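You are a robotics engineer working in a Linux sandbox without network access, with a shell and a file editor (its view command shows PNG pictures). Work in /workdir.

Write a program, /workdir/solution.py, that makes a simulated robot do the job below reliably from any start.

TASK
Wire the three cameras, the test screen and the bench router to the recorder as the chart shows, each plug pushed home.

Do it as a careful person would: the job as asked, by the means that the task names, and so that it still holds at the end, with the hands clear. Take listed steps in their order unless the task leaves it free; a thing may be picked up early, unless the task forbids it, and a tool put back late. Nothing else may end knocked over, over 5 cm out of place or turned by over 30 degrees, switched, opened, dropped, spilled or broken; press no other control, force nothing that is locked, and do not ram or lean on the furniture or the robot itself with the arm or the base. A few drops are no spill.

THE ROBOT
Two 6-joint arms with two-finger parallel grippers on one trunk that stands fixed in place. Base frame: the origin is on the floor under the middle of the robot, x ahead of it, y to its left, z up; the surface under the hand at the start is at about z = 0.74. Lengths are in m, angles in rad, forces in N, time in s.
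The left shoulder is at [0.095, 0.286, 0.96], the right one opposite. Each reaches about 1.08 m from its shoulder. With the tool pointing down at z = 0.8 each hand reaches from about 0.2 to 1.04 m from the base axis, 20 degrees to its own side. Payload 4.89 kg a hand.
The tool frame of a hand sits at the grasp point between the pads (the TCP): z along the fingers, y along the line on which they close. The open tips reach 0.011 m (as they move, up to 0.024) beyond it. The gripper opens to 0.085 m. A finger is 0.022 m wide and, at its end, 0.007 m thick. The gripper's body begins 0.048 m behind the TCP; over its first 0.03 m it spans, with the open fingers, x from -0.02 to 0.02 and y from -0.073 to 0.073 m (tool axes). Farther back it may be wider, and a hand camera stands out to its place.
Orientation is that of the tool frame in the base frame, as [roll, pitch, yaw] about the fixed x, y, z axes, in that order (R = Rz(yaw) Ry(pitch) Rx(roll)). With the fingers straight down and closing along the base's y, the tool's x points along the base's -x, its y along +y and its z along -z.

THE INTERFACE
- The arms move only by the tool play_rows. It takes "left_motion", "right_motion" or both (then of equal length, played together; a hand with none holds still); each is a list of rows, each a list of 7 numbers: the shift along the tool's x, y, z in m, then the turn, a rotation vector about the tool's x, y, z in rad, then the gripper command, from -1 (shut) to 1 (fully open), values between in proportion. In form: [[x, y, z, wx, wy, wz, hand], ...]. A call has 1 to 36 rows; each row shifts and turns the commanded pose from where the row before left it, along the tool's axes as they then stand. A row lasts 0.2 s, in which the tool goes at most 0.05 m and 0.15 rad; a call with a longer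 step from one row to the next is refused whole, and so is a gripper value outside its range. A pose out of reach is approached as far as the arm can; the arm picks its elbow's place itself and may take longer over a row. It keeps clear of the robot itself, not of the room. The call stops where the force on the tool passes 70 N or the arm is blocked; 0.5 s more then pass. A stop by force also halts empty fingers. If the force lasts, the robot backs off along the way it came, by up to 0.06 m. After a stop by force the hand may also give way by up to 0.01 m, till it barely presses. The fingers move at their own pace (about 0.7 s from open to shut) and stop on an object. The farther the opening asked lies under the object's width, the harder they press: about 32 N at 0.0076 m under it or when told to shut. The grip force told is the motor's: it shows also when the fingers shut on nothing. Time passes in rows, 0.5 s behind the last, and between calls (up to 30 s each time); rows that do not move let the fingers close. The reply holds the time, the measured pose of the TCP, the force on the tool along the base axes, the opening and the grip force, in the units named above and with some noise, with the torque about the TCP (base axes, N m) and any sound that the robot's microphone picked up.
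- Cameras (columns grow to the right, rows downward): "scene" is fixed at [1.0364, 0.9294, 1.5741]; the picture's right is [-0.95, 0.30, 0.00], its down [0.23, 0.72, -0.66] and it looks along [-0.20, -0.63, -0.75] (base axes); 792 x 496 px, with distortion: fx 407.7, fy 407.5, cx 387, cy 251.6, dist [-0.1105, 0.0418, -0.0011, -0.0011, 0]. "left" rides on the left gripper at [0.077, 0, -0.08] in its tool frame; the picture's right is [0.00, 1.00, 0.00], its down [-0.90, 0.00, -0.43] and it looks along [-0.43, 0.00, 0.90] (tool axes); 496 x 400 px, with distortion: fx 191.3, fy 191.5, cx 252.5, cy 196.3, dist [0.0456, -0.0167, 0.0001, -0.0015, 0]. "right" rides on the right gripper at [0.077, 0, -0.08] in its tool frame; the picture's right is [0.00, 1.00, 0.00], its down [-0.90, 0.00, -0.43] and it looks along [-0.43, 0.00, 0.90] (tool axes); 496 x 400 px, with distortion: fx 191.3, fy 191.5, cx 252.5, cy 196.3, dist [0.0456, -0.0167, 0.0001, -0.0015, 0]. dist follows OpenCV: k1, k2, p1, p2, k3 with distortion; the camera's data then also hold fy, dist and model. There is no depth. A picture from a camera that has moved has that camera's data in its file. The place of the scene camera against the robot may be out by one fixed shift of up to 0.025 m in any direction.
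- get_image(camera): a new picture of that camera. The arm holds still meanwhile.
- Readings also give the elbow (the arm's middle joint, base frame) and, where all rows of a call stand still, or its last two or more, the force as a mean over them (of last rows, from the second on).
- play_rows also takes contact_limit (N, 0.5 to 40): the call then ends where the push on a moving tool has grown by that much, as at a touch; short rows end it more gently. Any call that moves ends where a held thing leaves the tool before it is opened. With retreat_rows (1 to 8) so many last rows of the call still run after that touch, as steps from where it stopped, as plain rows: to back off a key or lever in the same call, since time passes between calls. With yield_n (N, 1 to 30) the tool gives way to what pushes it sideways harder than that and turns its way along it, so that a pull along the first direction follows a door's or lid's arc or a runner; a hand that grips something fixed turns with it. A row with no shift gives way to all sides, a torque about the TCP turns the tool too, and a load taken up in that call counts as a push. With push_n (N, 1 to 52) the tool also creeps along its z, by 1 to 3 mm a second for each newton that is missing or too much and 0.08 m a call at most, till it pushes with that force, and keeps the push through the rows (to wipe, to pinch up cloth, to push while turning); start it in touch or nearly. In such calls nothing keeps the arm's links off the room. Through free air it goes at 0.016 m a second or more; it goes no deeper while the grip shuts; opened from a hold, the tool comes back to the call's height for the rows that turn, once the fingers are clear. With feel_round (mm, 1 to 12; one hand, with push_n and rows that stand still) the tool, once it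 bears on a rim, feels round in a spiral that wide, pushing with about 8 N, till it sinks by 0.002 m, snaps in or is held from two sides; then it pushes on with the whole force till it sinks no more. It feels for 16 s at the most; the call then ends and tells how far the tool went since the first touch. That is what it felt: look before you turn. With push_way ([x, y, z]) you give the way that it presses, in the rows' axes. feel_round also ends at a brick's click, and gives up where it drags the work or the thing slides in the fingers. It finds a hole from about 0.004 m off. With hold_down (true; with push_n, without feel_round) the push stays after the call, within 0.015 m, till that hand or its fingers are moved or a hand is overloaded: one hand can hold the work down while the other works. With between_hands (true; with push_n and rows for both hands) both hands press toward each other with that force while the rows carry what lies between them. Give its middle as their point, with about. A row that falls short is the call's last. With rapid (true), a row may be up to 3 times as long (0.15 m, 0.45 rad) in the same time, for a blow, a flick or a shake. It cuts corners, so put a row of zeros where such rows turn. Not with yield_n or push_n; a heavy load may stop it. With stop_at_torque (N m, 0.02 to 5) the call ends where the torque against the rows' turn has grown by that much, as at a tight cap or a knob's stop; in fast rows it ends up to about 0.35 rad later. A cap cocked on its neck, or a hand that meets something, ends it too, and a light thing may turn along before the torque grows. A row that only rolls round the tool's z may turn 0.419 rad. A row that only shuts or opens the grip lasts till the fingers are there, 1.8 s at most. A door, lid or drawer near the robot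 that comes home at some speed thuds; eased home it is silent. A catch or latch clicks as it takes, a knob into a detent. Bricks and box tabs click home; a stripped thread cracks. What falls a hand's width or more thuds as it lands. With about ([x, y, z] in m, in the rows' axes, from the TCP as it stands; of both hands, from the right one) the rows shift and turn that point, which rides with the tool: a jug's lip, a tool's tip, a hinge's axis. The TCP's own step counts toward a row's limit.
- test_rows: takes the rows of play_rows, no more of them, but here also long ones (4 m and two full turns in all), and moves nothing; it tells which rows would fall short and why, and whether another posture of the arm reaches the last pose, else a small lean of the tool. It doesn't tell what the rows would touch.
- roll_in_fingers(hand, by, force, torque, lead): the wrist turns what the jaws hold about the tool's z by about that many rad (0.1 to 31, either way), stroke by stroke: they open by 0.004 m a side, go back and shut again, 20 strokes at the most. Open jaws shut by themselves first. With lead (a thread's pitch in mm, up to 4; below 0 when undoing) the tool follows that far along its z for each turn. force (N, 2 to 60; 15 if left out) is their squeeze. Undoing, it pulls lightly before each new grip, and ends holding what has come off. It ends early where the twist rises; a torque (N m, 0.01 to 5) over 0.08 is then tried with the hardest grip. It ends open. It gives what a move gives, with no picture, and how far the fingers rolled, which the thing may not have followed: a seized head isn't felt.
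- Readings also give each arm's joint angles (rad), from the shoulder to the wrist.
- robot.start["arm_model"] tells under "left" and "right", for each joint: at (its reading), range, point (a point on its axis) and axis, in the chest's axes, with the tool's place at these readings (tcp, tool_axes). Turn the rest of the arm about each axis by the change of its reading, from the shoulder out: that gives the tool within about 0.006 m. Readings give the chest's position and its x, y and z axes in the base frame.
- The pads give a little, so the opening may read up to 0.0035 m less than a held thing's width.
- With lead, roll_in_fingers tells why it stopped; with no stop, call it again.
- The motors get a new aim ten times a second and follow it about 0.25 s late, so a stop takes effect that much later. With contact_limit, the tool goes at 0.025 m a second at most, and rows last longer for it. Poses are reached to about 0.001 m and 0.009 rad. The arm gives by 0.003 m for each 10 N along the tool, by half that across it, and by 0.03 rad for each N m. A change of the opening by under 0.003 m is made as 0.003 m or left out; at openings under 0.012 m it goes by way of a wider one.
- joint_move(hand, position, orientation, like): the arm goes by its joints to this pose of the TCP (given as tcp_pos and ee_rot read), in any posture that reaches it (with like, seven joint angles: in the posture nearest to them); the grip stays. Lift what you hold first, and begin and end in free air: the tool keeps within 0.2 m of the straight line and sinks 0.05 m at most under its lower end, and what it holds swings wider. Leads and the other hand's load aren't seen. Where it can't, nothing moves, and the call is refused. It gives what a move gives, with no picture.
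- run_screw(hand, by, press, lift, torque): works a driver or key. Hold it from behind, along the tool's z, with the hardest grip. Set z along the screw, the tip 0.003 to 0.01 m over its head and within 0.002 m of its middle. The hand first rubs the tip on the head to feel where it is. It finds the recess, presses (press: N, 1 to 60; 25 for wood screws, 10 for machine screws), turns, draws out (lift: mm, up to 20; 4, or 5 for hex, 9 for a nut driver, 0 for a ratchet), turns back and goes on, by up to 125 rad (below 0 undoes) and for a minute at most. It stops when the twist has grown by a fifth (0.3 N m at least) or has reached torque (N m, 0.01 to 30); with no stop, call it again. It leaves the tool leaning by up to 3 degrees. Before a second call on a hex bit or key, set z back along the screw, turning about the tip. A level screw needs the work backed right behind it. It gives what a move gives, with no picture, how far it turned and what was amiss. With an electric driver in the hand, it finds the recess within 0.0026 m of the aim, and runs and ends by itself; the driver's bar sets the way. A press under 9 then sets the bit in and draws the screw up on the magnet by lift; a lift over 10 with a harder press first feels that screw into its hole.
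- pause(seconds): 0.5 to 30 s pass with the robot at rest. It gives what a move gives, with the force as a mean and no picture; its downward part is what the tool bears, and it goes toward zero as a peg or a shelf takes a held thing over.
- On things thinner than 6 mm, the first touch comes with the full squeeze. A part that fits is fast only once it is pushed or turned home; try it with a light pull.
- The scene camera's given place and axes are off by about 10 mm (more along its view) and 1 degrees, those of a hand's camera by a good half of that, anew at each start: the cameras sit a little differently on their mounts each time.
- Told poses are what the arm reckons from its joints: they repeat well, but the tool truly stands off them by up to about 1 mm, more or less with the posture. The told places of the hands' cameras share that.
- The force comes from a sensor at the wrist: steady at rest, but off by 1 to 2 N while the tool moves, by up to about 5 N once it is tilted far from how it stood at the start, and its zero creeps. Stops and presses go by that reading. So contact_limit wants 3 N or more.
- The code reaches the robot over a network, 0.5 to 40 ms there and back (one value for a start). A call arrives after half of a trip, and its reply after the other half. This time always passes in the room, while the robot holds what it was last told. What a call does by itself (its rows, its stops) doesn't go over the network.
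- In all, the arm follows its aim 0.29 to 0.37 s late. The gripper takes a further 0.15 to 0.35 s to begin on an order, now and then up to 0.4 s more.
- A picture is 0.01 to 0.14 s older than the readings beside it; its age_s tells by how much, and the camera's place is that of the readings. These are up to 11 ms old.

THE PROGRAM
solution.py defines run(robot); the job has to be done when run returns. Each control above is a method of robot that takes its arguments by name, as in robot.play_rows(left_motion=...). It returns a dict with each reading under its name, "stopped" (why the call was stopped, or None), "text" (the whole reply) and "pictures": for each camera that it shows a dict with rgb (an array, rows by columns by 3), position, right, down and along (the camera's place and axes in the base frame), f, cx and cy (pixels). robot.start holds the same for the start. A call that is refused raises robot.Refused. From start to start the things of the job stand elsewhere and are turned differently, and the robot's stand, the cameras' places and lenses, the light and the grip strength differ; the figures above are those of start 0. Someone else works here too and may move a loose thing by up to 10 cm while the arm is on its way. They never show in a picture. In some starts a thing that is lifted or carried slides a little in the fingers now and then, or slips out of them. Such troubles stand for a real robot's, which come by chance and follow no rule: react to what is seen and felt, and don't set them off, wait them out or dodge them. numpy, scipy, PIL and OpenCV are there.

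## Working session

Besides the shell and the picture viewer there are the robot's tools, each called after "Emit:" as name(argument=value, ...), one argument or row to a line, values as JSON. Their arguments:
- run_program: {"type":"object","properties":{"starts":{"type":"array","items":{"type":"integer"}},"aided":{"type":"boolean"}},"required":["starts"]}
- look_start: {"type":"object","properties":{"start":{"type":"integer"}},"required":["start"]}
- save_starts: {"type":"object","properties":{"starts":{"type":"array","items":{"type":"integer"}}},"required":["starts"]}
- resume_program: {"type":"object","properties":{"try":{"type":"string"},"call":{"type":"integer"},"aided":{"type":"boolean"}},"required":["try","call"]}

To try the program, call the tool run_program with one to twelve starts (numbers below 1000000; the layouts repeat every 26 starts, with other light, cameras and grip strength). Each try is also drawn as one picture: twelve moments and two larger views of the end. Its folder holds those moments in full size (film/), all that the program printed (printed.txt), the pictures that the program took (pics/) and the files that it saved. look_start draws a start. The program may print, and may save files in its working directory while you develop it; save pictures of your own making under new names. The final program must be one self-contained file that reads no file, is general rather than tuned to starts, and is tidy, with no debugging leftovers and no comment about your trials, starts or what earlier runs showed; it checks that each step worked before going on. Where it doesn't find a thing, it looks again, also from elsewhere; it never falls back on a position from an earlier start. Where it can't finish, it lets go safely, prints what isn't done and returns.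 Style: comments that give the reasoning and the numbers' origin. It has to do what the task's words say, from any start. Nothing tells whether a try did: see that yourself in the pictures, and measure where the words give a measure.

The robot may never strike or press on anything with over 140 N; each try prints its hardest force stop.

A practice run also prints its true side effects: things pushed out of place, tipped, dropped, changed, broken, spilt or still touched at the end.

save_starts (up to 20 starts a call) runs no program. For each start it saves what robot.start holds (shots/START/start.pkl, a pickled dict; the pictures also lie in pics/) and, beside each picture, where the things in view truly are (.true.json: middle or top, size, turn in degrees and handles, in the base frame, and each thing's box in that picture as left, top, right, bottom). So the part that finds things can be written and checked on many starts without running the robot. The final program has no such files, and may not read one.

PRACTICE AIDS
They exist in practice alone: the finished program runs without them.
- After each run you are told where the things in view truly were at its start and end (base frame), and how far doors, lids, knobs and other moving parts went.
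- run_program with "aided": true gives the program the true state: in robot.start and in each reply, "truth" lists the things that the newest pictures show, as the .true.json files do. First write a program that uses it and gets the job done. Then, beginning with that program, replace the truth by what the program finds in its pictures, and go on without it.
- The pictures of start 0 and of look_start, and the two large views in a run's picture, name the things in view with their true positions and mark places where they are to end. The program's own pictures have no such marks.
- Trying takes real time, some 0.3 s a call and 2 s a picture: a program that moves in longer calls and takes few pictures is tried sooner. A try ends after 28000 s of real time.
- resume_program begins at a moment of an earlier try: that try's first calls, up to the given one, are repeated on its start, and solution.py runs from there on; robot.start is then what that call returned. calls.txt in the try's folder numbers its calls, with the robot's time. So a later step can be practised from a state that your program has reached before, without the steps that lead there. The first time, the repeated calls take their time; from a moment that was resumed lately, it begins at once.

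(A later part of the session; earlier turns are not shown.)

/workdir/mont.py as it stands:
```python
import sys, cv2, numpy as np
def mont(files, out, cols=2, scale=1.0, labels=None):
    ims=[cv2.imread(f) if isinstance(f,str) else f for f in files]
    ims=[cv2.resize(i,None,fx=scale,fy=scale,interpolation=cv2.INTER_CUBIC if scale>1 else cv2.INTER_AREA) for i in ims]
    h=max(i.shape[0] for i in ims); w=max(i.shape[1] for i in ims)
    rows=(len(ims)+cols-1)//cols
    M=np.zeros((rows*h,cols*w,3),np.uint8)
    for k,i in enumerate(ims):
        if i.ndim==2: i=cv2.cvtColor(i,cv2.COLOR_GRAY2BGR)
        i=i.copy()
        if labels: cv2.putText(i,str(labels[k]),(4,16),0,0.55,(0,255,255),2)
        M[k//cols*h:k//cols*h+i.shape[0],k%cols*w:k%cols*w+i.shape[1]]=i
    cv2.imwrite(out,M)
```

```bash
cd /workdir && cat src/p0_head.py src/p1_arm.py src/p2_view.py
```

```text
"""Wire three cameras, a test screen and a router to a recorder, as the chart shows."""
import itertools
from collections import namedtuple

import cv2
import numpy as np
from scipy import ndimage
from scipy.optimize import least_squares
from scipy.spatial import cKDTree
from scipy.spatial.transform import Rotation

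# All geometry is in the bench frame, in metres: the origin is on the table under the
# recorder's CAM 1 socket, x runs to the right along the row of devices, y into their
# fronts, z up. Where that frame lies is found anew from the pictures. The sizes below
# are those of the equipment, measured in calibrated hand-camera pictures.

TABLE_HEIGHT = 0.74            # in the base frame, from the robot's description
TABLE_FRONT, TABLE_RIGHT = -0.218, 0.615
UP = np.array([0.0, 0.0, 1.0])
INWARD = np.array([0.0, 1.0, 0.0])
FACING = np.pi / 2             # heading of a plug that points into its socket

# A plug is a rounded box 30 mm long, with a metal nose before it and a 10 mm sleeve
# behind it. Its own axes: x toward the nose, y across, z up.
Kind = namedtuple("Kind", "width height rounding nose cord_radius")
KINDS = {
    "yellow": Kind(0.013, 0.013, 0.0035, 0.010, 0.0020),
    "black": Kind(0.021, 0.012, 0.0020, 0.009, 0.0023),
    "blue": Kind(0.015, 0.013, 0.0020, 0.011, 0.0023),
}
HALF_BODY, SLEEVE = 0.015, 0.010

SOCKET_HEIGHT = 0.040
SOCKETS = {                    # name: (kind, place along the row)
    "LOBBY": ("yellow", -0.237), "STAIRS": ("yellow", -0.157), "GATE": ("yellow", -0.077),
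    "CAM 1": ("yellow", 0.0), "CAM 2": ("yellow", 0.042), "CAM 3": ("yellow", 0.084),
    "SCREEN": ("black", 0.138), "NET": ("blue", 0.190),
    "TEST SCREEN": ("black", 0.298), "ROUTER": ("blue", 0.418),
}

# What the hand has to keep clear of, as boxes (x0, x1, y0, y1, z0, z1).
DEVICES = np.array(
    [(x - 0.032, x + 0.032, 0.0, 0.07, 0.0, 0.066) for x in (-0.237, -0.157, -0.077)]
    + [(x - 0.027, x + 0.027, 0.017, 0.07, 0.066, 0.129) for x in (-0.237, -0.157, -0.077)]
    + [(-0.025, 0.223, 0.0, 0.11, 0.0, 0.066),       # recorder
       (0.249, 0.348, 0.0, 0.07, 0.0, 0.066),        # screen's foot
       (0.245, 0.351, 0.037, 0.07, 0.066, 0.142),    # screen
       (0.368, 0.468, 0.0, 0.07, 0.0, 0.066),        # router
       (0.378, 0.458, 0.048, 0.06, 0.066, 0.138),    # its aerials
       (-0.6, 0.7, 0.13, 0.5, 0.0, 0.28)])           # the chart and leaflet behind the row


class GiveUp(Exception):
    """The job cannot go on."""


def unit(v):
    return v / np.maximum(np.linalg.norm(v, axis=-1, keepdims=True), 1e-12)


def wrap(angle):
    return (angle + np.pi) % (2 * np.pi) - np.pi


def level(heading):
    return np.array([np.cos(heading), np.sin(heading), 0.0])


def turned(axes, *angles):
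    """Rotation matrix of successive turns about the moving axes named."""
    return Rotation.from_euler(axes, angles if len(angles) > 1 else angles[0]).as_matrix()


def device_gap(points):
    """Distance from each point to the nearest device, negative inside one."""
    p = np.asarray(points)[..., None, :]
    out = np.maximum(DEVICES[:, 0::2] - p, p - DEVICES[:, 1::2])
    return (np.linalg.norm(np.maximum(out, 0), axis=-1) + np.minimum(out.max(-1), 0)).min(-1)


# ------------------------------------------------------------------------------ the arm

FULL_OPENING = 0.0853
FINGER_END, FINGER_HALF = 0.024, 0.011   # tips beyond the TCP when nearly shut; half width
GIVE = 0.0003                            # m that the arm yields for each newton


class Pose(namedtuple("Pose", "p heading tilt lean", defaults=(0.0, 0.0))):
    """A pose of the TCP. The hand's camera looks along the heading; tilt swings the
    fingers from straight down toward it, and lean rolls the hand about it."""

    @property
    def R(self):
        return turned("ZXY", self.heading, self.lean, -self.tilt) * [-1.0, 1.0, -1.0]

    def moved(self, shift):
        return self._replace(p=self.p + shift)

    def at_height(self, z):
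        return self._replace(p=np.array([self.p[0], self.p[1], z]))

    def toward(self, other, share):
        return Pose(*(a + (b - a) * share for a, b in zip(self, other)))


def finger_outline(z, opening):
    """Half depth, and inner and outer half width, of the gripper at tool height z."""
    zs = [-0.17, -0.095, -0.080, -0.065, -0.050, -0.022, -0.015, FINGER_END]
    half = opening / 2
    depth = np.interp(z, zs, [0.038, 0.038, 0.02, 0.02, 0.02, 0.015, 0.014, FINGER_HALF])
    outer = np.interp(z, zs, [0.038, 0.045, 0.070, 0.070, 0.052 + half / 2,
                              0.030 + half, 0.014 + half, 0.013 + half])
    return depth, np.where(z > -0.048, half, 0.0), outer


class Arm:
    """One arm, moved by poses in the bench frame."""

    def __init__(self, robot, side):
        self.robot, self.side, self.reply = robot, side, robot.start
        self.axes, self.origin = np.eye(3), TABLE_HEIGHT * UP
        self.opening = FULL_OPENING
        self.pose = self.measured(0.0)
        model = robot.start["arm_model"][side]
        point, axis = np.array(model["point"]), np.array(model["axis"])
        across = lambda v, a: np.linalg.norm(np.cross(v, a))
        self.shoulder = point[0] + robot.start["chest position"]
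        self.span = across(point[3] - point[1], axis[1]) + across(point[4] - point[3], axis[1])
        self.side_step = (point[6] - point[0]) @ axis[1]
        self.wrist_link = (point[6] - point[4]) @ axis[5]
        self.hand_length = abs((model["tcp"] - point[5]) @ axis[6])
        self.roll_range = model["range"][6]

    def set_frame(self, axes, origin):
        turn = Rotation.from_matrix(axes.T @ self.axes).as_rotvec()[2]
        self.axes, self.origin = axes, origin
        self.pose = self.measured(self.pose.heading + turn)

    def read(self, name):
        return np.array(self.reply[f"{self.side}_{name}"])

    def measured(self, near=None):
        near = self.pose.heading if near is None else near
        R = self.axes.T @ Rotation.from_euler("xyz", self.read("ee_rot")).as_matrix()
        heading, lean, tilt = Rotation.from_matrix(R * [-1.0, 1.0, -1.0]).as_euler("ZXY")
        return Pose((self.read("tcp_pos") - self.origin) @ self.axes,
                    near + wrap(heading - near), -tilt, lean)

    @property
    def force(self):
        return self.read("wrist_force") @ self.axes

    @property
    def width(self):
        return float(self.read("grip_width"))

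    def spare_reach(self, pose):
        """How far the elbow is from stretched at this pose (m); -1 if the last joint
        would pass its stop. The wrist's three axes give this in closed form."""
        R = pose.R
        wrist = pose.p - self.hand_length * R[:, 2] - (self.shoulder - self.origin) @ self.axes
        out = max(np.hypot(wrist[0], wrist[1]), 0.2)
        swing = np.arctan2(wrist[1], wrist[0]) - np.arcsin(self.side_step / out)
        hinge = level(swing + np.pi / 2)
        roll = np.arctan2(-np.cross(hinge, R[:, 1]) @ R[:, 2], hinge @ R[:, 1])
        ahead = np.arctan2(self.axes[0, 1], self.axes[0, 0])
        rough = pose.heading - ahead - wrap(swing - ahead)
        roll = rough + wrap(roll - rough)
        if not self.roll_range[0] + 0.1 < roll < self.roll_range[1] - 0.1:
            return -1.0
        return self.span - np.linalg.norm(wrist - self.wrist_link * unit(np.cross(R[:, 2], hinge)))

    def play(self, rows, **options):
        grip = 2 * self.opening / FULL_OPENING - 1
        rows = [[*map(float, row), float(grip)] for row in rows]
        self.reply = self.robot.play_rows(**{f"{self.side}_motion": rows}, **options)

    def move(self, *goals, step=0.04, turn=0.14, guard=None, settle=0, pressing=False):
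        """Go through the poses in straight lines; False if a touch or a stop ended it.
        Rows add to the commanded pose, which under load leads the measured one: so a
        pressing move starts from the last command, a free one from the reading."""
        path = [self.pose if pressing else self.measured()]
        for goal in goals:
            last = path[-1]
            angle = np.linalg.norm(np.subtract(goal[1:], last[1:])) * (1 + abs(np.sin(goal.lean)))
            count = int(max(np.linalg.norm(goal.p - last.p) / step, angle / turn)) + 1
            path += [last.toward(goal, (k + 1) / count) for k in range(count)]
        path += [path[-1]] * settle
        frames = [pose.R for pose in path]
        rows = [np.r_[(b.p - a.p) @ Ra, Rotation.from_matrix(Ra.T @ Rb).as_rotvec()]
                for a, b, Ra, Rb in zip(path, path[1:], frames, frames[1:])]
        for first in range(0, len(rows), 36):
            self.play(rows[first:first + 36], **({"contact_limit": guard} if guard else {}))
            if self.reply["stopped"]:
                self.pose = self.measured(path[min(first + 18, len(rows))].heading)
                return False
        self.pose = path[-1]
        return True

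    def grip(self, opening):
        self.opening = opening
        self.play([np.zeros(6)])


# ----------------------------------------------------------------------------- pictures

class View:
    """A picture with its camera, placed in the bench frame."""

    def __init__(self, picture, arm, mount=np.zeros(6), on_hand=True):
        self.rgb = picture["rgb"].astype(np.float32)
        self.K = np.array([[picture["f"], 0, picture["cx"]],
                           [0, picture.get("fy", picture["f"]), picture["cy"]], [0, 0, 1.0]])
        self.lens = np.array(picture.get("dist", np.zeros(5)), float)
        axes = np.array([picture["right"], picture["down"], picture["along"]]).T
        self.told = Rotation.from_matrix(axes).as_matrix(), np.array(picture["position"])
        self.place(arm.axes, arm.origin, mount)
        self.clear = np.ones(self.rgb.shape[:2], np.float32)
        if on_hand:
            self.mask_fingers(arm.measured(), arm.width)
        self.balance(np.median(self.rgb[self.rgb.sum(2) > np.percentile(self.rgb.sum(2), 70)], 0))

    def place(self, axes, origin, mount):
        """mount: the camera's true shift and turn from its told pose, in its own axes."""
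        R, p = self.told
        self.p = (p + R @ mount[:3] - origin) @ axes
        self.R = axes.T @ R @ Rotation.from_rotvec(mount[3:]).as_matrix()

    def balance(self, white):
        """Colours relative to the table's, which takes out the light and the colour cast.
        Each tint is linear in the colour, so an edge lies at half its step."""
        self.colour = self.rgb / np.maximum(white, 1).astype(np.float32)
        r, g, b = np.moveaxis(self.colour, 2, 0)
        self.grey = (r + g + b) / 3
        self.tint = {"yellow": (r + g) / 2 - b, "blue": b - r, "black": 1 - np.maximum(g, (r + b) / 2)}

    def mask_fingers(self, pose, opening):
        rows, cols = self.clear.shape
        u, v = np.meshgrid(np.arange(0, cols, 2) + 0.5, np.arange(0, rows, 2) + 0.5)
        eye = (self.p - pose.p) @ pose.R
        rays = self.rays(np.stack([u, v], -1)) @ pose.R
        hidden = np.zeros(u.shape, bool)
        for x in (-FINGER_HALF, 0.0, FINGER_HALF, 0.02):
            _, y, z = np.moveaxis(eye + rays * ((x - eye[0]) / np.minimum(rays[..., :1], -1e-3)), -1, 0)
            depth, inner, outer = finger_outline(z, opening)
            hidden |= ((z < FINGER_END + 0.002) & (abs(x) <= depth)
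                       & (abs(y) > inner - 0.001) & (abs(y) < outer + 0.004))
        self.clear = cv2.resize(1 - hidden.astype(np.float32), (cols, rows), interpolation=cv2.INTER_NEAREST)

    def pixels(self, points):
        q = (np.asarray(points) - self.p) @ self.R
        depth = np.maximum(q[..., 2], 1e-3)
        x, y = q[..., 0] / depth, q[..., 1] / depth
        rr = np.minimum(x * x + y * y, 3.2)    # the lens model holds to the corners only
        k1, k2, p1, p2, k3 = self.lens
        gain = 1 + rr * (k1 + rr * (k2 + rr * k3)) + 2 * np.clip(p1 * y + p2 * x, -0.1, 0.1)
        return np.stack([self.K[0, 0] * (x * gain + p2 * rr) + self.K[0, 2],
                         self.K[1, 1] * (y * gain + p1 * rr) + self.K[1, 2]], -1)

    def rays(self, pixels):
        pixels = np.asarray(pixels, float)
        q = cv2.undistortPoints(pixels.reshape(-1, 1, 2), self.K, self.lens).reshape(pixels.shape)
        return unit(np.concatenate([q, np.ones_like(q[..., :1])], -1) @ self.R.T)

    def on_plane(self, pixels, height):
        rays = self.rays(pixels)
        return self.p + rays * (height - self.p[2]) / np.minimum(rays[..., 2:], -1e-3)


def sample(image, pixels):
    """Values of a one-channel image between its pixels; 0 outside it."""
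    return ndimage.map_coordinates(image, [pixels[..., 1], pixels[..., 0]], order=1)


def blur(image, sigma):
    return cv2.GaussianBlur(image, (0, 0), sigma)


def disc(size):
    return cv2.getStructuringElement(cv2.MORPH_ELLIPSE, (size, size))


def plane_grid(origin, across, down, us, vs):
    return origin + us[None, :, None] * across + vs[:, None, None] * down


def peaks(image, size, floor):
    """Local maxima as (column, row), the highest first."""
    rows, cols = np.nonzero((image == ndimage.maximum_filter(image, size)) & (image > floor))
    return np.c_[cols, rows][np.argsort(-image[rows, cols])]
```

```bash
cd /workdir && cat src/p3_bench.py src/p7_job.py
```

```text
# ------------------------------------------------------------------ finding the sockets

def find_strip(views):
    """Middle and heading of the strip of table where the leads lie, or None. The leads
    are the only thin yellow or blue lines that are a hand's span long on the table."""
    cell = 0.003
    grid = plane_grid(0.003 * UP, level(0), level(FACING), np.arange(0.15, 1.3, cell), np.arange(-1, 1, cell))
    pieces = []
    for view, kind in itertools.product(views, ("yellow", "blue")):
        tint = blur(view.tint[kind], 0.7)
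        thin = cv2.morphologyEx(tint, cv2.MORPH_TOPHAT, disc(7))
        thin *= (cv2.medianBlur(view.grey, 5) > 0.55) & (abs(blur(tint, 6)) < 0.2)
        found = sample(thin, view.pixels(grid)) > 0.12
        labels, _ = ndimage.label(found, np.ones((3, 3)))
        for k, box in enumerate(ndimage.find_objects(labels)):
            points = grid[box][labels[box] == k + 1]
            length = np.linalg.norm(np.ptp(points, axis=0))
            if length > 0.15 and len(points) * cell ** 2 < 0.03 * length:
                pieces.append((points.mean(0), np.linalg.eigh(np.cov(points.T))[1][:, 2], length))
    if not pieces:
        return None
    middles, ways, lengths = map(np.array, zip(*pieces))
    # The leads lie side by side: keep the largest group of pieces along one line.
    along = np.array([(abs(ways @ way) > 0.9) & (abs(np.cross(middles - middle, way)[:, 2]) < 0.17)
                      for middle, way, _ in pieces])
    best = np.argmax(along @ lengths ** 2)
    weights = along[best] * lengths ** 2
    middle = weights @ middles / weights.sum() * [1, 1, 0]
    way = (weights * np.sign(ways @ ways[best])) @ ways
    return middle, np.arctan2(way[1], way[0])


def find_row(view):
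    """Origin and heading of the row of sockets in a picture, or None: the line of yellow
    spots at socket height whose spacing is that of the six video sockets."""
    tint = view.tint["yellow"] / (blur(view.grey, 4) + 0.4)
    smooth = blur(tint, 3.0)
    xx, yy, xy = (cv2.Sobel(smooth, -1, *order) for order in ((2, 0), (0, 2), (1, 1)))
    roundness = -(xx + yy) / 2 - np.hypot((xx - yy) / 2, xy)     # zero along a cord
    spots = view.on_plane(peaks(roundness, 7, 0.012)[:60].reshape(-1, 2), SOCKET_HEIGHT)
    spots = spots[:, 0] + 1j * spots[:, 1]
    places = np.array([x for kind, x in SOCKETS.values() if kind == "yellow"])
    best, found = 3.9, None                                      # five good spots or more
    for a, b in itertools.permutations(spots, 2):
        for i, j in ((0, 4), (1, 5), (0, 3), (2, 5)):
            way = (b - a) / (places[j] - places[i])
            origin = a - way * places[i]
            # The camera's own error changes the scale by a few percent.
            if abs(abs(way) - 1) < 0.08 and ((complex(*view.p[:2]) - origin) / way).imag < 0:
                miss = abs(origin + way * places[:, None] - spots).min(1)
                score = np.maximum(1 - (miss / 0.007) ** 2, 0).sum()
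                if score > best:
                    best, found = score, (np.array([origin.real, origin.imag, 0.0]), np.angle(way))
    return found


def see_socket(view, kind, centre, search):
    """The pixel of a socket's middle, or None. Its rim is a yellow ring 15.5 mm across or
    a grey or blue frame of 23.5 x 15 mm, matched in a square-on image of the front."""
    cell = 0.0005
    sight = view.p - centre
    if -sight[1] < 0.35 * np.linalg.norm(sight) or np.linalg.norm(sight) > 0.42:
        return None
    x, z = np.meshgrid(np.arange(-30, 31) * cell, np.arange(-20, 21) * cell)
    if kind == "yellow":
        rim = (np.hypot(x, z) < 0.00775) & (np.hypot(x, z) > 0.00325)
    else:
        hole = (0.0075, 0.003) if kind == "black" else (0.0065, 0.0045)
        rim = (abs(x) < 0.01175) & (abs(z) < 0.0076) & ((abs(x) > hole[0]) | (abs(z) > hole[1]))
    more = int(search / cell)
    grid = plane_grid(centre, level(0), UP, np.arange(-30 - more, 31 + more) * cell,
                      np.arange(-20 - more, 21 + more) * cell)
    pixels = view.pixels(grid)
    if sample(view.clear, pixels[more:-more, more:-more]).min() < 0.5:
        return None
    patch = sample(view.grey if kind == "black" else view.tint[kind], pixels)
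    softness = 0.8 * np.linalg.norm(sight) / view.K[0, 0] / cell
    match = cv2.matchTemplate(patch, blur(rim.astype(np.float32), softness), cv2.TM_CCOEFF_NORMED)
    row, col = np.unravel_index(match.argmax(), match.shape)
    if match[row, col] < 0.75 or not (0 < row < 2 * more and 0 < col < 2 * more):
        return None
    summit = lambda a, b, c: (a - c) / (2 * (a - 2 * b + c) - 1e-9)
    shift = [col - more + summit(*match[row, col - 1:col + 2]), 0,
             row - more + summit(*match[row - 1:row + 2, col])]
    return view.pixels(centre + np.array(shift) * cell)


def adjust(views, arm, mount, sockets, search):
    """Bundle adjustment: the sockets' places and the camera's seat on its mount that best
    explain where the sockets show. Returns both, and how often each socket was seen."""
    kinds = [kind for kind, _ in SOCKETS.values()]
    nominal = np.array([(x, 0.0, SOCKET_HEIGHT) for _, x in SOCKETS.values()])
    sightings = []
    for view in views:
        view.place(arm.axes, arm.origin, mount)
        seen = {k: see_socket(view, kinds[k], centre, search) for k, centre in enumerate(sockets)}
        seen = {k: pixel for k, pixel in seen.items() if pixel is not None}
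        if seen:
            sightings.append((view, list(seen), np.array(list(seen.values()))))

    def misfit(q):
        places = q[9:].reshape(-1, 3)
        row = nominal @ turned("Z", q[8]).T + [q[6], q[7], 0]
        # In standard deviations: the mount's stated error, 2 mm for a socket against the
        # row's drawing, 0.3 pixels for a sighting.
        parts = [q[:3] / 0.006, q[3:6] / 0.01, (places - row).ravel() / 0.002]
        for view, which, pixels in sightings:
            view.place(arm.axes, arm.origin, q[:6])
            parts.append((view.pixels(places[which]) - pixels).ravel() / 0.3)
        return np.concatenate(parts)

    q = least_squares(misfit, np.r_[mount, 0, 0, 0, sockets.ravel()], loss="soft_l1", x_scale=0.001).x
    counts = np.bincount([k for _, which, _ in sightings for k in which], minlength=len(kinds))
    return q[:6], q[9:].reshape(-1, 3), counts


# ------------------------------------------------------------------------------ the job

CAMERA_ON_HAND = np.array([0.077, 0.0, -0.08])
TRAVEL_HEIGHT = 0.18           # of the TCP: the fingertips then pass over the screen

# Places of the hand's camera: x, y, z, heading and tilt in degrees. The survey sees every
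# part of the strip from above and from the front, which gives the cords' heights.
SURVEY = [(0.43, -0.10, 0.27, 90, -10), (0.13, -0.10, 0.27, 90, -10), (-0.10, -0.09, 0.26, 170, 10),
          (-0.17, -0.30, 0.20, 90, 22), (0.12, -0.30, 0.20, 90, 22), (0.41, -0.30, 0.20, 90, 22)]
# Close views with the hand turned many ways tell the camera's seat from the sockets' places.
CALIBRATION = [(0.35, -0.17, 0.11, 90, 40), (0.33, -0.12, 0.19, 165, 10), (0.10, -0.17, 0.12, 135, 35),
               (-0.12, -0.17, 0.11, 90, 42), (-0.05, -0.17, 0.12, 50, 35), (0.12, -0.15, 0.12, 90, 30),
               (0.10, -0.12, 0.19, 15, 10)]
CHART_VIEW = (-0.08, -0.09, 0.24, 90, 68)


class Job:
    def __init__(self, robot):
        self.robot = robot
        self.arm = Arm(robot, "left")
        self.mount = np.zeros(6)

    def snap(self):
        return View(self.robot.get_image(camera="left")["pictures"]["left"], self.arm, self.mount)

    def look_from(self, x, y, z, heading, tilt):
        """A picture from this place of the camera, or from as near to it as the arm gets."""
        arm = self.arm
        pose = Pose(np.array([x, y, z]), np.radians(heading), np.radians(tilt))
        pose = pose.moved(-pose.R @ CAMERA_ON_HAND)
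        home = unit(((arm.shoulder - arm.origin) @ arm.axes - pose.p) * [1, 1, 0])
        for _ in range(30):
            if arm.spare_reach(pose) > 0.015:
                break
            pose = pose.moved(0.01 * home)
        arm.move(pose, settle=2)
        return self.snap()

    def find_bench(self):
        arm = self.arm
        views = [View(picture, arm, on_hand=False) for picture in self.robot.start["pictures"].values()]
        middle, heading = find_strip(views)
        if np.cross(level(heading), arm.shoulder - middle)[2] > 0:
            heading += np.pi
        arm.set_frame(turned("Z", heading), arm.origin + middle)
        for x in (-0.08, 0.05, -0.2):
            view = self.look_from(x, -0.10, 0.26, 90, 25)
            row = find_row(view)
            if row:
                break
        else:
            raise GiveUp("no row")
        arm.set_frame(arm.axes @ turned("Z", row[1]), arm.origin + arm.axes @ row[0])
        self.look_from(*CHART_VIEW)
        views = [view] + [self.look_from(*place) for place in SURVEY + CALIBRATION]
        sockets = np.array([(x, 0.0, SOCKET_HEIGHT) for _, x in SOCKETS.values()])
        for search in (0.016, 0.004):
            self.mount, sockets, counts = adjust(views, arm, self.mount, sockets, search)
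        log(x, self.mount, sockets, counts)
```

```bash
cd /workdir && cat src/p4_leads.py dev/load.py dev/t_leads.py dev/hooks.py dev/main_collect.py
```

```text
# -------------------------------------------------------------------- finding the leads

class Plug(namedtuple("Plug", "kind p heading pitch roll", defaults=(0.0, 0.0))):
    """A plug by the middle of its body; pitch is positive with the nose down."""

    @property
    def R(self):
        return turned("ZYX", self.heading, self.pitch, self.roll)

    def along(self, x):
        return self.p + np.multiply.outer(x, self.R[:, 0])

    @property
    def tail(self):
        return self.along(-HALF_BODY - SLEEVE)


def read_colours(view):
    """Give the view, for each kind, how much every pixel looks like such a lead (share)
    and whether it can tell (telling): black shows only against the bare table."""
    rows, cols = view.grey.shape
    u, v = np.meshgrid(np.arange(0, cols, 2) + 0.5, np.arange(0, rows, 2) + 0.5)
    x, y, _ = np.moveaxis(cv2.resize(view.on_plane(np.stack([u, v], -1), 0.0), (cols, rows)), 2, 0)
    bare = (y > TABLE_FRONT + 0.004) & (y < -0.004) & (x > -0.7) & (x < TABLE_RIGHT - 0.004) & (view.clear > 0)
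    for middle in DEVICES[(DEVICES[:, 2] == 0), :2].mean(1):       # each device's steel foot
        bare &= (abs(x - middle) > 0.013) | (y < -0.023)
    if bare.sum() > 2000:
        view.balance(np.median(view.rgb[bare], 0))
    r, g, b = np.moveaxis(blur(view.colour, 0.6), 2, 0)
    ramp = lambda value, low, high: np.clip((value - low) / (high - low), 0, 1)
    yellow = ramp((np.minimum(r, 1.2 * g) - b) / (r + 0.2), 0.10, 0.40)
    blue = ramp((b - r) / (b + 0.2), 0.08, 0.33)
    light = np.maximum(np.maximum(r, g), b)
    behind = blur(cv2.morphologyEx(blur(light, 1), cv2.MORPH_CLOSE, np.ones((45, 45))), 2)
    black = ramp(1 - light / np.clip(behind, 0.3, 1.0), 0.25, 0.55) * (1 - np.maximum(yellow, blue))
    view.share = {"yellow": yellow, "blue": blue, "black": black}
    view.telling = {"yellow": view.clear, "blue": view.clear, "black": bare.astype(np.float32)}
    return view


class Space:
    """The space over the strip in 2 mm cells. A cell is filled with a colour as far as
    all the views that see it show that colour there."""
    CELL = 0.002
    CORNER = np.array([-0.56, -0.25, 0.0])
    SHAPE = (600, 126, 45)

    def __init__(self, views):
        nx, ny, nz = self.SHAPE
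        self.filled = {kind: np.zeros(self.SHAPE, np.float32) for kind in KINDS}
        self.seen = {kind: np.zeros(self.SHAPE, np.uint8) for kind in KINDS}
        # The projection is smooth: work it out for every sixth cell and interpolate.
        xs, ys = ((np.arange(-1, n // 6 + 1) * 6 + 2.5) * self.CELL for n in (nx, ny))
        layers = [(view, np.dstack([(1 - view.share[k]) * view.telling[k] for k in KINDS]),
                   np.dstack([view.telling[k] for k in KINDS])) for view in views]
        for k in range(nz):
            grid = plane_grid(self.CORNER + k * self.CELL * UP, level(0), INWARD, xs, ys)
            doubt, weight, count = np.zeros((3, ny, nx, 3), np.float32)
            for view, unlike, telling in layers:
                sharp = np.clip((0.5 - np.linalg.norm(grid - view.p, axis=-1)) / 0.15, 0, 1)
                coarse = np.dstack([np.clip(view.pixels(grid), -999, 1999), sharp]).astype(np.float32)
                fine = cv2.resize(coarse, None, fx=6, fy=6)[6:-6, 6:-6]
                pixels, sharp = np.ascontiguousarray(fine[..., :2]), fine[..., 2:]
                tells = cv2.remap(telling, pixels, None, cv2.INTER_LINEAR) * sharp
                doubt += cv2.remap(unlike, pixels, None, cv2.INTER_LINEAR) ** 2 * sharp
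                weight += tells
                count += tells > 0.3
            filled = (1 - np.sqrt(doubt / np.maximum(weight, 1e-3))) * (count > 0)
            for n, kind in enumerate(KINDS):
                self.filled[kind][:, :, k], self.seen[kind][:, :, k] = filled[..., n].T, count[..., n].T

    def at(self, grid, points, order=1):
        return ndimage.map_coordinates(grid, np.moveaxis((points - self.CORNER) / self.CELL, -1, 0), order=order)


def outline(plug, view):
    """Points round the plug's body as the view sees it, in the plug's axes, with their
    outward directions in the picture: the hull of the corners, widened by the rounding."""
    kind = KINDS[plug.kind]
    half = np.array([HALF_BODY, kind.width / 2, kind.height / 2]) - kind.rounding
    corners = np.array(list(itertools.product((-1, 1), repeat=3))) * half
    R = plug.R
    eye = (view.p - plug.p) @ R
    hull = cv2.convexHull(view.pixels(plug.p + corners @ R.T).astype(np.float32), returnPoints=False).ravel()
    points, normals = [], []
    for a, b in zip(corners[hull], corners[np.roll(hull, 1)]):
        normal = unit(np.cross(b - a, a - eye))
        normal *= np.sign(normal @ a)
        line = np.linspace(a, b, int(np.linalg.norm(b - a) / 0.002) + 2) + kind.rounding * normal
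        points.append(line)
        normals.append(np.tile(normal, (len(line), 1)))
    points, normals = np.vstack(points), np.vstack(normals)
    # Leave out where the sleeve, of the same colour, crosses the outline.
    sleeve = np.outer(-HALF_BODY - np.linspace(0.002, 0.016, 6), [1, 0, 0])
    apart = np.linalg.norm(np.cross(unit(points - eye)[:, None], sleeve - eye), axis=-1).min(1)
    points, normals = points[apart > 0.0048], normals[apart > 0.0048]
    pixels = view.pixels(plug.p + points @ R.T)
    return points, pixels, unit(view.pixels(plug.p + (points + 0.001 * normals) @ R.T) - pixels)


def find_edges(plug, view, reach):
    """Where the plug's colour ends along each outward direction, within reach (m)."""
    points, pixels, outward = outline(plug, view)
    scale = view.K[0, 0] / max((plug.p - view.p) @ view.R[:, 2], 0.03)
    steps = np.arange(-int(2 * reach * scale) - 2, int(2 * reach * scale) + 3) / 2
    at = lambda offsets: pixels[:, None] + outward[:, None] * np.asarray(offsets)[..., None]
    tint = blur(view.tint[plug.kind], 0.6)
    drop = sample(tint, at(steps - 0.7)) - sample(tint, at(steps + 0.7))
    inside = sample(view.share[plug.kind], at(steps - 1.5))
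    best = np.clip(np.argmax(drop * inside, 1), 1, len(steps) - 2)
    a, b, c = (drop[np.arange(len(best)), best + k] for k in (-1, 0, 1))
    offset = steps[best] + np.clip((a - c) / (4 * (a - 2 * b + c) - 1e-9), -0.5, 0.5)
    before, beyond = at(offset[:, None] - 1.5)[:, 0], at(offset[:, None] + 2)[:, 0]
    tells = np.minimum(sample(view.telling[plug.kind], before), sample(view.telling[plug.kind], beyond)) > 0.5
    good = tells & (b > 0.09) & (b >= np.maximum(a, c)) & (sample(view.share[plug.kind], before) > 0.5)
    return points[good], at(offset[:, None])[good, 0], outward[good], tells.sum()


def fit_plug(plug, views, reaches=(0.005, 0.003, 0.002)):
    """Refine a plug's pose on its outlines. Returns it and the share of the outline that fits."""
    views = [view for view in views if np.linalg.norm(view.p - plug.p) < 0.45
             and sample(view.clear, view.pixels(plug.p[None]))[0] > 0.5]
    resting = KINDS[plug.kind].height / 2
    posed = lambda q: Plug(plug.kind, q[:3], *q[3:])
    for reach in reaches:
        edges = [(view, *find_edges(plug, view, reach)) for view in views]
        if sum(len(edge[1]) for edge in edges) < 15:
            return plug, 0.0
        start = np.r_[plug.p, plug[2:]]

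        def misfit(q):
            R = posed(q).R
            parts = [((view.pixels(q[:3] + points @ R.T) - found) * outward).sum(1) / 0.5
                     for view, points, found, outward, _ in edges]
            # Where the views say little it lies level, and it is never in the table.
            sunk = min(q[2] - resting - 0.012 * abs(q[4]), 0)
            return np.concatenate(parts + [(q - start)[:3] / 0.01, [q[4] / 0.1, q[5] / 0.1, sunk / 0.0003]])

        result = least_squares(misfit, start, loss="soft_l1", x_scale=[0.001] * 3 + [0.05] * 3, max_nfev=12)
        plug = posed(result.x)
    return plug, (abs(result.fun[:-6]) < 2).sum() / max(sum(edge[-1] for edge in edges), 1)


def find_plugs(space, views, kind):
    """The plugs of a kind: where the colour fills more space than any cord would."""
    solid = (space.filled[kind] > 0.6) & (space.seen[kind] >= 2)
    thick = ndimage.uniform_filter(solid.astype(np.float32), 5)
    labels, _ = ndimage.label(thick > 0.85)
    found = []
    for k, box in enumerate(ndimage.find_objects(labels)):
        cells = (np.argwhere(labels[box] == k + 1) + [s.start for s in box]) * space.CELL + space.CORNER
        for _ in range(3):                       # plugs that touch make one lump
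            if len(cells) < 15:
                break
            plug, quality = fit_plug(rough_plug(space, kind, cells), views)
            if quality > 0.4:
                found.append((quality, nose_first(plug, space)))
            outside = abs((cells - plug.p) @ plug.R) - [HALF_BODY, KINDS[kind].width / 2, 0.02]
            cells = cells[outside.max(1) > 0.002]
    plugs = []
    for quality, plug in sorted(found, key=lambda item: -item[0]):
        if all(np.linalg.norm(plug.p - other.p) > 0.011 for _, other in plugs):
            plugs.append((quality, plug))
    return plugs


def rough_plug(space, kind, cells):
    """The level pose, centred on one of the cells, that fills the body best and leaves
    the space round it empty."""
    size = KINDS[kind]
    half = size.width / 2
    core = np.array(list(itertools.product(np.linspace(-0.012, 0.012, 5), (0.0025 - half, half - 0.0025), (-0.003, 0.003))))
    shell = np.array([(x, y, 0.002) for x in (-0.01, 0, 0.01) for y in (-half - 0.004, half + 0.004)]
                     + [(x, y, 0.002) for x in (-0.019, 0.019) for y in (0.001 - half, half - 0.001)])
    cells = cells[::len(cells) // 400 + 1]
    headings = np.arange(0, np.pi, np.pi / 18)
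    full = lambda points, h: space.at(space.filled[kind], cells[:, None] + points @ turned("Z", h).T).mean(1)
    score = np.array([full(core, h) - 0.5 * full(shell, h) - 3 * cells[:, 2] for h in headings])
    h, c = np.unravel_index(score.argmax(), score.shape)
    return Plug(kind, cells[c], headings[h])


def nose_first(plug, space):
    """Turn the plug round if the sleeve shows at its front."""
    sleeve = np.array(list(itertools.product((0.019, 0.022, 0.024), (-0.002, 0, 0.002), (0, 0.002))))
    front, back = (space.at(space.filled[plug.kind], plug.p + sleeve * [s, 1, 1] @ plug.R.T).mean() for s in (1, -1))
    return plug if back >= front else Plug(plug.kind, plug.p, plug.heading + np.pi, -plug.pitch, -plug.roll)


CORD_LENGTH, CORD_STEP = 0.355, 0.005


def trace(space, plug, others):
    """Follow a plug's cord by a beam search for the smooth line, as long as a cord, that
    keeps to the colour. Returns (cost, points) for each other plug at which it can end,
    and under None for a cord that ends out of sight."""
    filled, seen = space.filled[plug.kind], space.seen[plug.kind]
    bends = np.array(list(itertools.product((-0.45, -0.24, -0.1, 0, 0.1, 0.24, 0.45), (-0.3, -0.12, 0, 0.12, 0.3))))
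    points, angles, cost = plug.tail[None], np.array([[plug.heading + np.pi, plug.pitch]]), np.zeros(1)
    history, ends = [(points, None)], {}

    def path(index):
        line = []
        for layer, parents in reversed(history):
            line.append(layer[index])
            index = None if parents is None else parents[index]
        return np.array(line[::-1])

    for n in range(1, int(CORD_LENGTH / CORD_STEP) + 9):
        parents = np.repeat(np.arange(len(cost)), len(bends))
        angles = (angles[:, None] + bends).reshape(-1, 2)
        heading, climb = angles.T
        way = np.c_[np.cos(heading) * np.cos(climb), np.sin(heading) * np.cos(climb), np.sin(climb)]
        points = points[parents] + CORD_STEP * way
        points[:, 2] = np.maximum(points[:, 2], 0.002)
        unlike = np.where(space.at(seen, points, 0) > 0, 1 - space.at(filled, points), 0.45)
        cost = (cost[:, None] + 3 * (bends ** 2).sum(1)).ravel() + 2 * unlike ** 2 + 2 * points[:, 2]
        order = np.argsort(cost)[:12000]
        cell = np.c_[points[order] / [0.002, 0.002, 0.002], heading[order] / 0.2, climb[order] / 0.3]
        _, first = np.unique(np.round(cell).astype(np.int64) @ (1000 ** np.arange(5)), return_index=True)
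        order = order[np.sort(first)]
        # Keep only so many in each 12 mm block, lest one cord crowd out a crossing one.
        block = np.floor(points[order] / 0.012).astype(np.int64) @ (1000 ** np.arange(3))
        by_block = np.argsort(block, kind="stable")
        rank = np.arange(len(block)) - np.searchsorted(block[by_block], block[by_block])
        keep = order[np.sort(by_block[rank < 25])][:500]
        points, angles, cost, way = points[keep], angles[keep], cost[keep], way[keep]
        history.append((points, parents[keep]))
        for key, other in others.items():
            gap = other.tail - points
            beyond = gap @ other.R[:, 0]
            total = (cost - 0.15 * n + (gap ** 2).sum(1) / 0.004 ** 2 + 6 * (1 - way @ other.R[:, 0])
                     + ((n * CORD_STEP + beyond - CORD_LENGTH) / 0.006) ** 2)
            best = total.argmin()
            if np.linalg.norm(gap[best]) < 0.012 and total[best] < ends.get(key, (np.inf,))[0]:
                ends[key] = total[best], path(best)
        if n == int(CORD_LENGTH / CORD_STEP):
            ends[None] = cost[0] - 0.15 * n + 15, path(0)
    return ends


import glob, pickle, json, sys, time
sys.path.insert(0,'/workdir')
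from mont import mont
for f in sorted(glob.glob('/workdir/src/p*.py')): exec(compile(open(f).read(),f,'exec'))
np.set_printoptions(precision=4,suppress=True,linewidth=200)
class FakeRobot:
    def __init__(s,start): s.start=start
def rec(run):
    f=open(f'/workdir/runs/{run}/rec.pkl','rb'); start=pickle.load(f); out=[]
    while True:
        try: out.append(pickle.load(f))
        except Exception: break
    return start,out
def getview(start,r,frame=None,mount=None):
    p=dict(r['pic']); p['rgb']=cv2.imdecode(p['rgb'],1)
    arm=Arm(FakeRobot(start),'left'); arm.reply=r['last']; arm.set_frame(*(frame or (r['axes'],r['origin'])))
    v=View(p,arm,r['mount'] if mount is None else mount,r['cam']=='left'); v.arm=arm
    return v
def bgr(v): return np.ascontiguousarray(v.rgb[...,::-1].astype(np.uint8))
def calframe(run):
    mount,Wd=pickle.load(open(f'/workdir/runs/{run}/cal.pkl','rb'))
    xs=np.array([x for _,x in SOCKETS.values()]); c=np.polyfit(xs,Wd,1); ax=turned('Z',np.arctan2(c[0,1],c[0,0]))
    return (ax,Wd.mean(0)-ax@[xs.mean(),0,SOCKET_HEIGHT]),mount
def truthplugs(T,fr):
    out=[]
    for t in T:
        if 'plug' in t['name']:
            k=t['name'].split()[0]; h=np.radians(t['yaw']+90)-np.arctan2(fr[0][1,0],fr[0][0,0])
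            c=np.array(t['centre']); c[2]=(c[2]+np.mean(t['foot_top_z']))/2
            out.append(Plug(k,(c-fr[1])@fr[0]-level(h)*(KINDS[k].nose-0.01)/2,h,np.radians(t['tilt']-90)))
    return out
def ortho(views,res=0.00075,z=0.004):
    g=plane_grid(z*UP,level(0),INWARD,np.arange(-0.48,0.65,res),np.arange(0.01,-0.24,-res))
    acc=np.zeros(g.shape[:2]+(3,));W=np.zeros(g.shape[:2])+1e-30
    for v in views:
        px=v.pixels(g).astype(np.float32); d=unit(v.p-g)
        w=cv2.remap(v.clear,px,None,cv2.INTER_NEAREST)*d[...,2]**40
        acc+=cv2.remap(v.colour,px,None,cv2.INTER_LINEAR)*w[...,None]; W+=w
    im=np.ascontiguousarray(np.clip(acc/W[...,None]*190,0,255).astype(np.uint8)[...,::-1])
    to=lambda P:np.round((np.asarray(P)[...,:2]-[-0.48,0.01])*[1,-1]/res*16).astype(np.int32)
    return im,to
def drawplug(im,to,p,col=(0,0,255)):
    k=KINDS[p.kind];w=k.width/2
    P=p.p+np.array([(-.015,-w,0),(.015,-w,0),(.025,0,0),(.015,w,0),(-.015,w,0)])@p.R.T
    cv2.polylines(im,[to(P)],True,col,1,cv2.LINE_AA,4)
exec(open('dev/load.py').read())
ims=[];E=[]
for run in sorted(glob.glob('runs/006_*'),key=lambda r:int(r.split('start')[1])):
    run=run[5:]; start,R=rec(run); fr,mount=calframe(run); t=time.time()
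    views=[read_colours(getview(start,r,fr,mount)) for r in R[2:8]]; t1=time.time()
    sp=Space(views); t2=time.time(); T=truthplugs(start['truth'],fr); im,to=ortho(views); print(run); tt=[0,0]
    for kind in KINDS:
        t3=time.time(); P=find_plugs(sp,views,kind); tt[0]+=time.time()-t3
        s=''
        for q,p in P:
            tr=min((x for x in T if x.kind==kind),key=lambda x:np.linalg.norm(x.p-p.p)); drawplug(im,to,p)
            e=np.r_[(p.p-tr.p)*1000,np.degrees(wrap(p.heading-tr.heading)),np.degrees(p.pitch-tr.pitch),np.degrees(p.roll)]
            s+=f' {q:.2f}'+(str(e.round()) if abs(e[:3]).max()>2.5 or abs(e[3:5]).max()>4 else '')
            if abs(e[:4]).max()<5: E.append(e)
        t3=time.time()
        for i,(q,p) in enumerate(P):
            ends=trace(sp,p,{j:o for j,(q,o) in enumerate(P) if j!=i})
            o=sorted(ends,key=lambda k:ends[k][0]); c,line=ends[o[0]]
            s+=f' |{i}>{o[0]} {c:.0f}/{ends[o[min(1,len(o)-1)]][0]:.0f} L{(len(line)-1)*5}'
            cv2.polylines(im,[to(line)],False,[(255,0,255),(0,160,0),(255,255,0),(0,0,255),(255,0,0),(0,0,0)][min(i,9 if o[0] is None else o[0])%6],1,cv2.LINE_AA,4)
        tt[1]+=time.time()-t3
        print('  ',kind,s)
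    ims.append(im)
print(t1-t,t2-t1,tt); print(np.mean(E,0),np.std(E,0))
mont(ims[:4],'v/a.png',1); mont(ims[4:8],'v/b.png',1); mont(ims[8:],'v/c.png',1)

# ---- development hooks
import pickle, traceback
LOG=open('log.txt','w')
np.set_printoptions(precision=4,suppress=True,linewidth=200)
def log(*a):
    print(*a,file=LOG); LOG.flush()
class Rec:
    def __init__(s,robot):
        s.r=robot; s.start=robot.start; s.Refused=robot.Refused; s.last={k:v for k,v in robot.start.items() if k!='pictures'}; s.f=open('rec.pkl','wb'); s.n=0; s.calls=0
        pickle.dump(s.last,s.f); s.job=None
    def get_image(s,camera):
        r=s.r.get_image(camera=camera); s.calls+=1
        p=dict(r['pictures'][camera]); p['rgb']=cv2.imencode('.png',p['rgb'])[1]
        j=s.job
        pickle.dump(dict(cam=camera,pic=p,last=s.last,truth=r.get('truth'),call=s.calls,axes=j.arm.axes,origin=j.arm.origin,mount=j.mount),s.f); s.f.flush(); s.n+=1; s.truth=r.get('truth')
        return r
    def play_rows(s,**k):
        r=s.r.play_rows(**k); s.last={k:v for k,v in r.items() if k!='pictures'}; s.calls+=1; return r
    def pause(s,**k):
        r=s.r.pause(**k); s.last={k:v for k,v in r.items() if k!='pictures'}; s.calls+=1; return r
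def run(robot):
    robot=Rec(robot); job=Job(robot); robot.job=job
    right=Arm(robot,'right'); right.move(Pose(np.array([0.33,-0.50,0.38]),0.0))
    job.find_bench()
```

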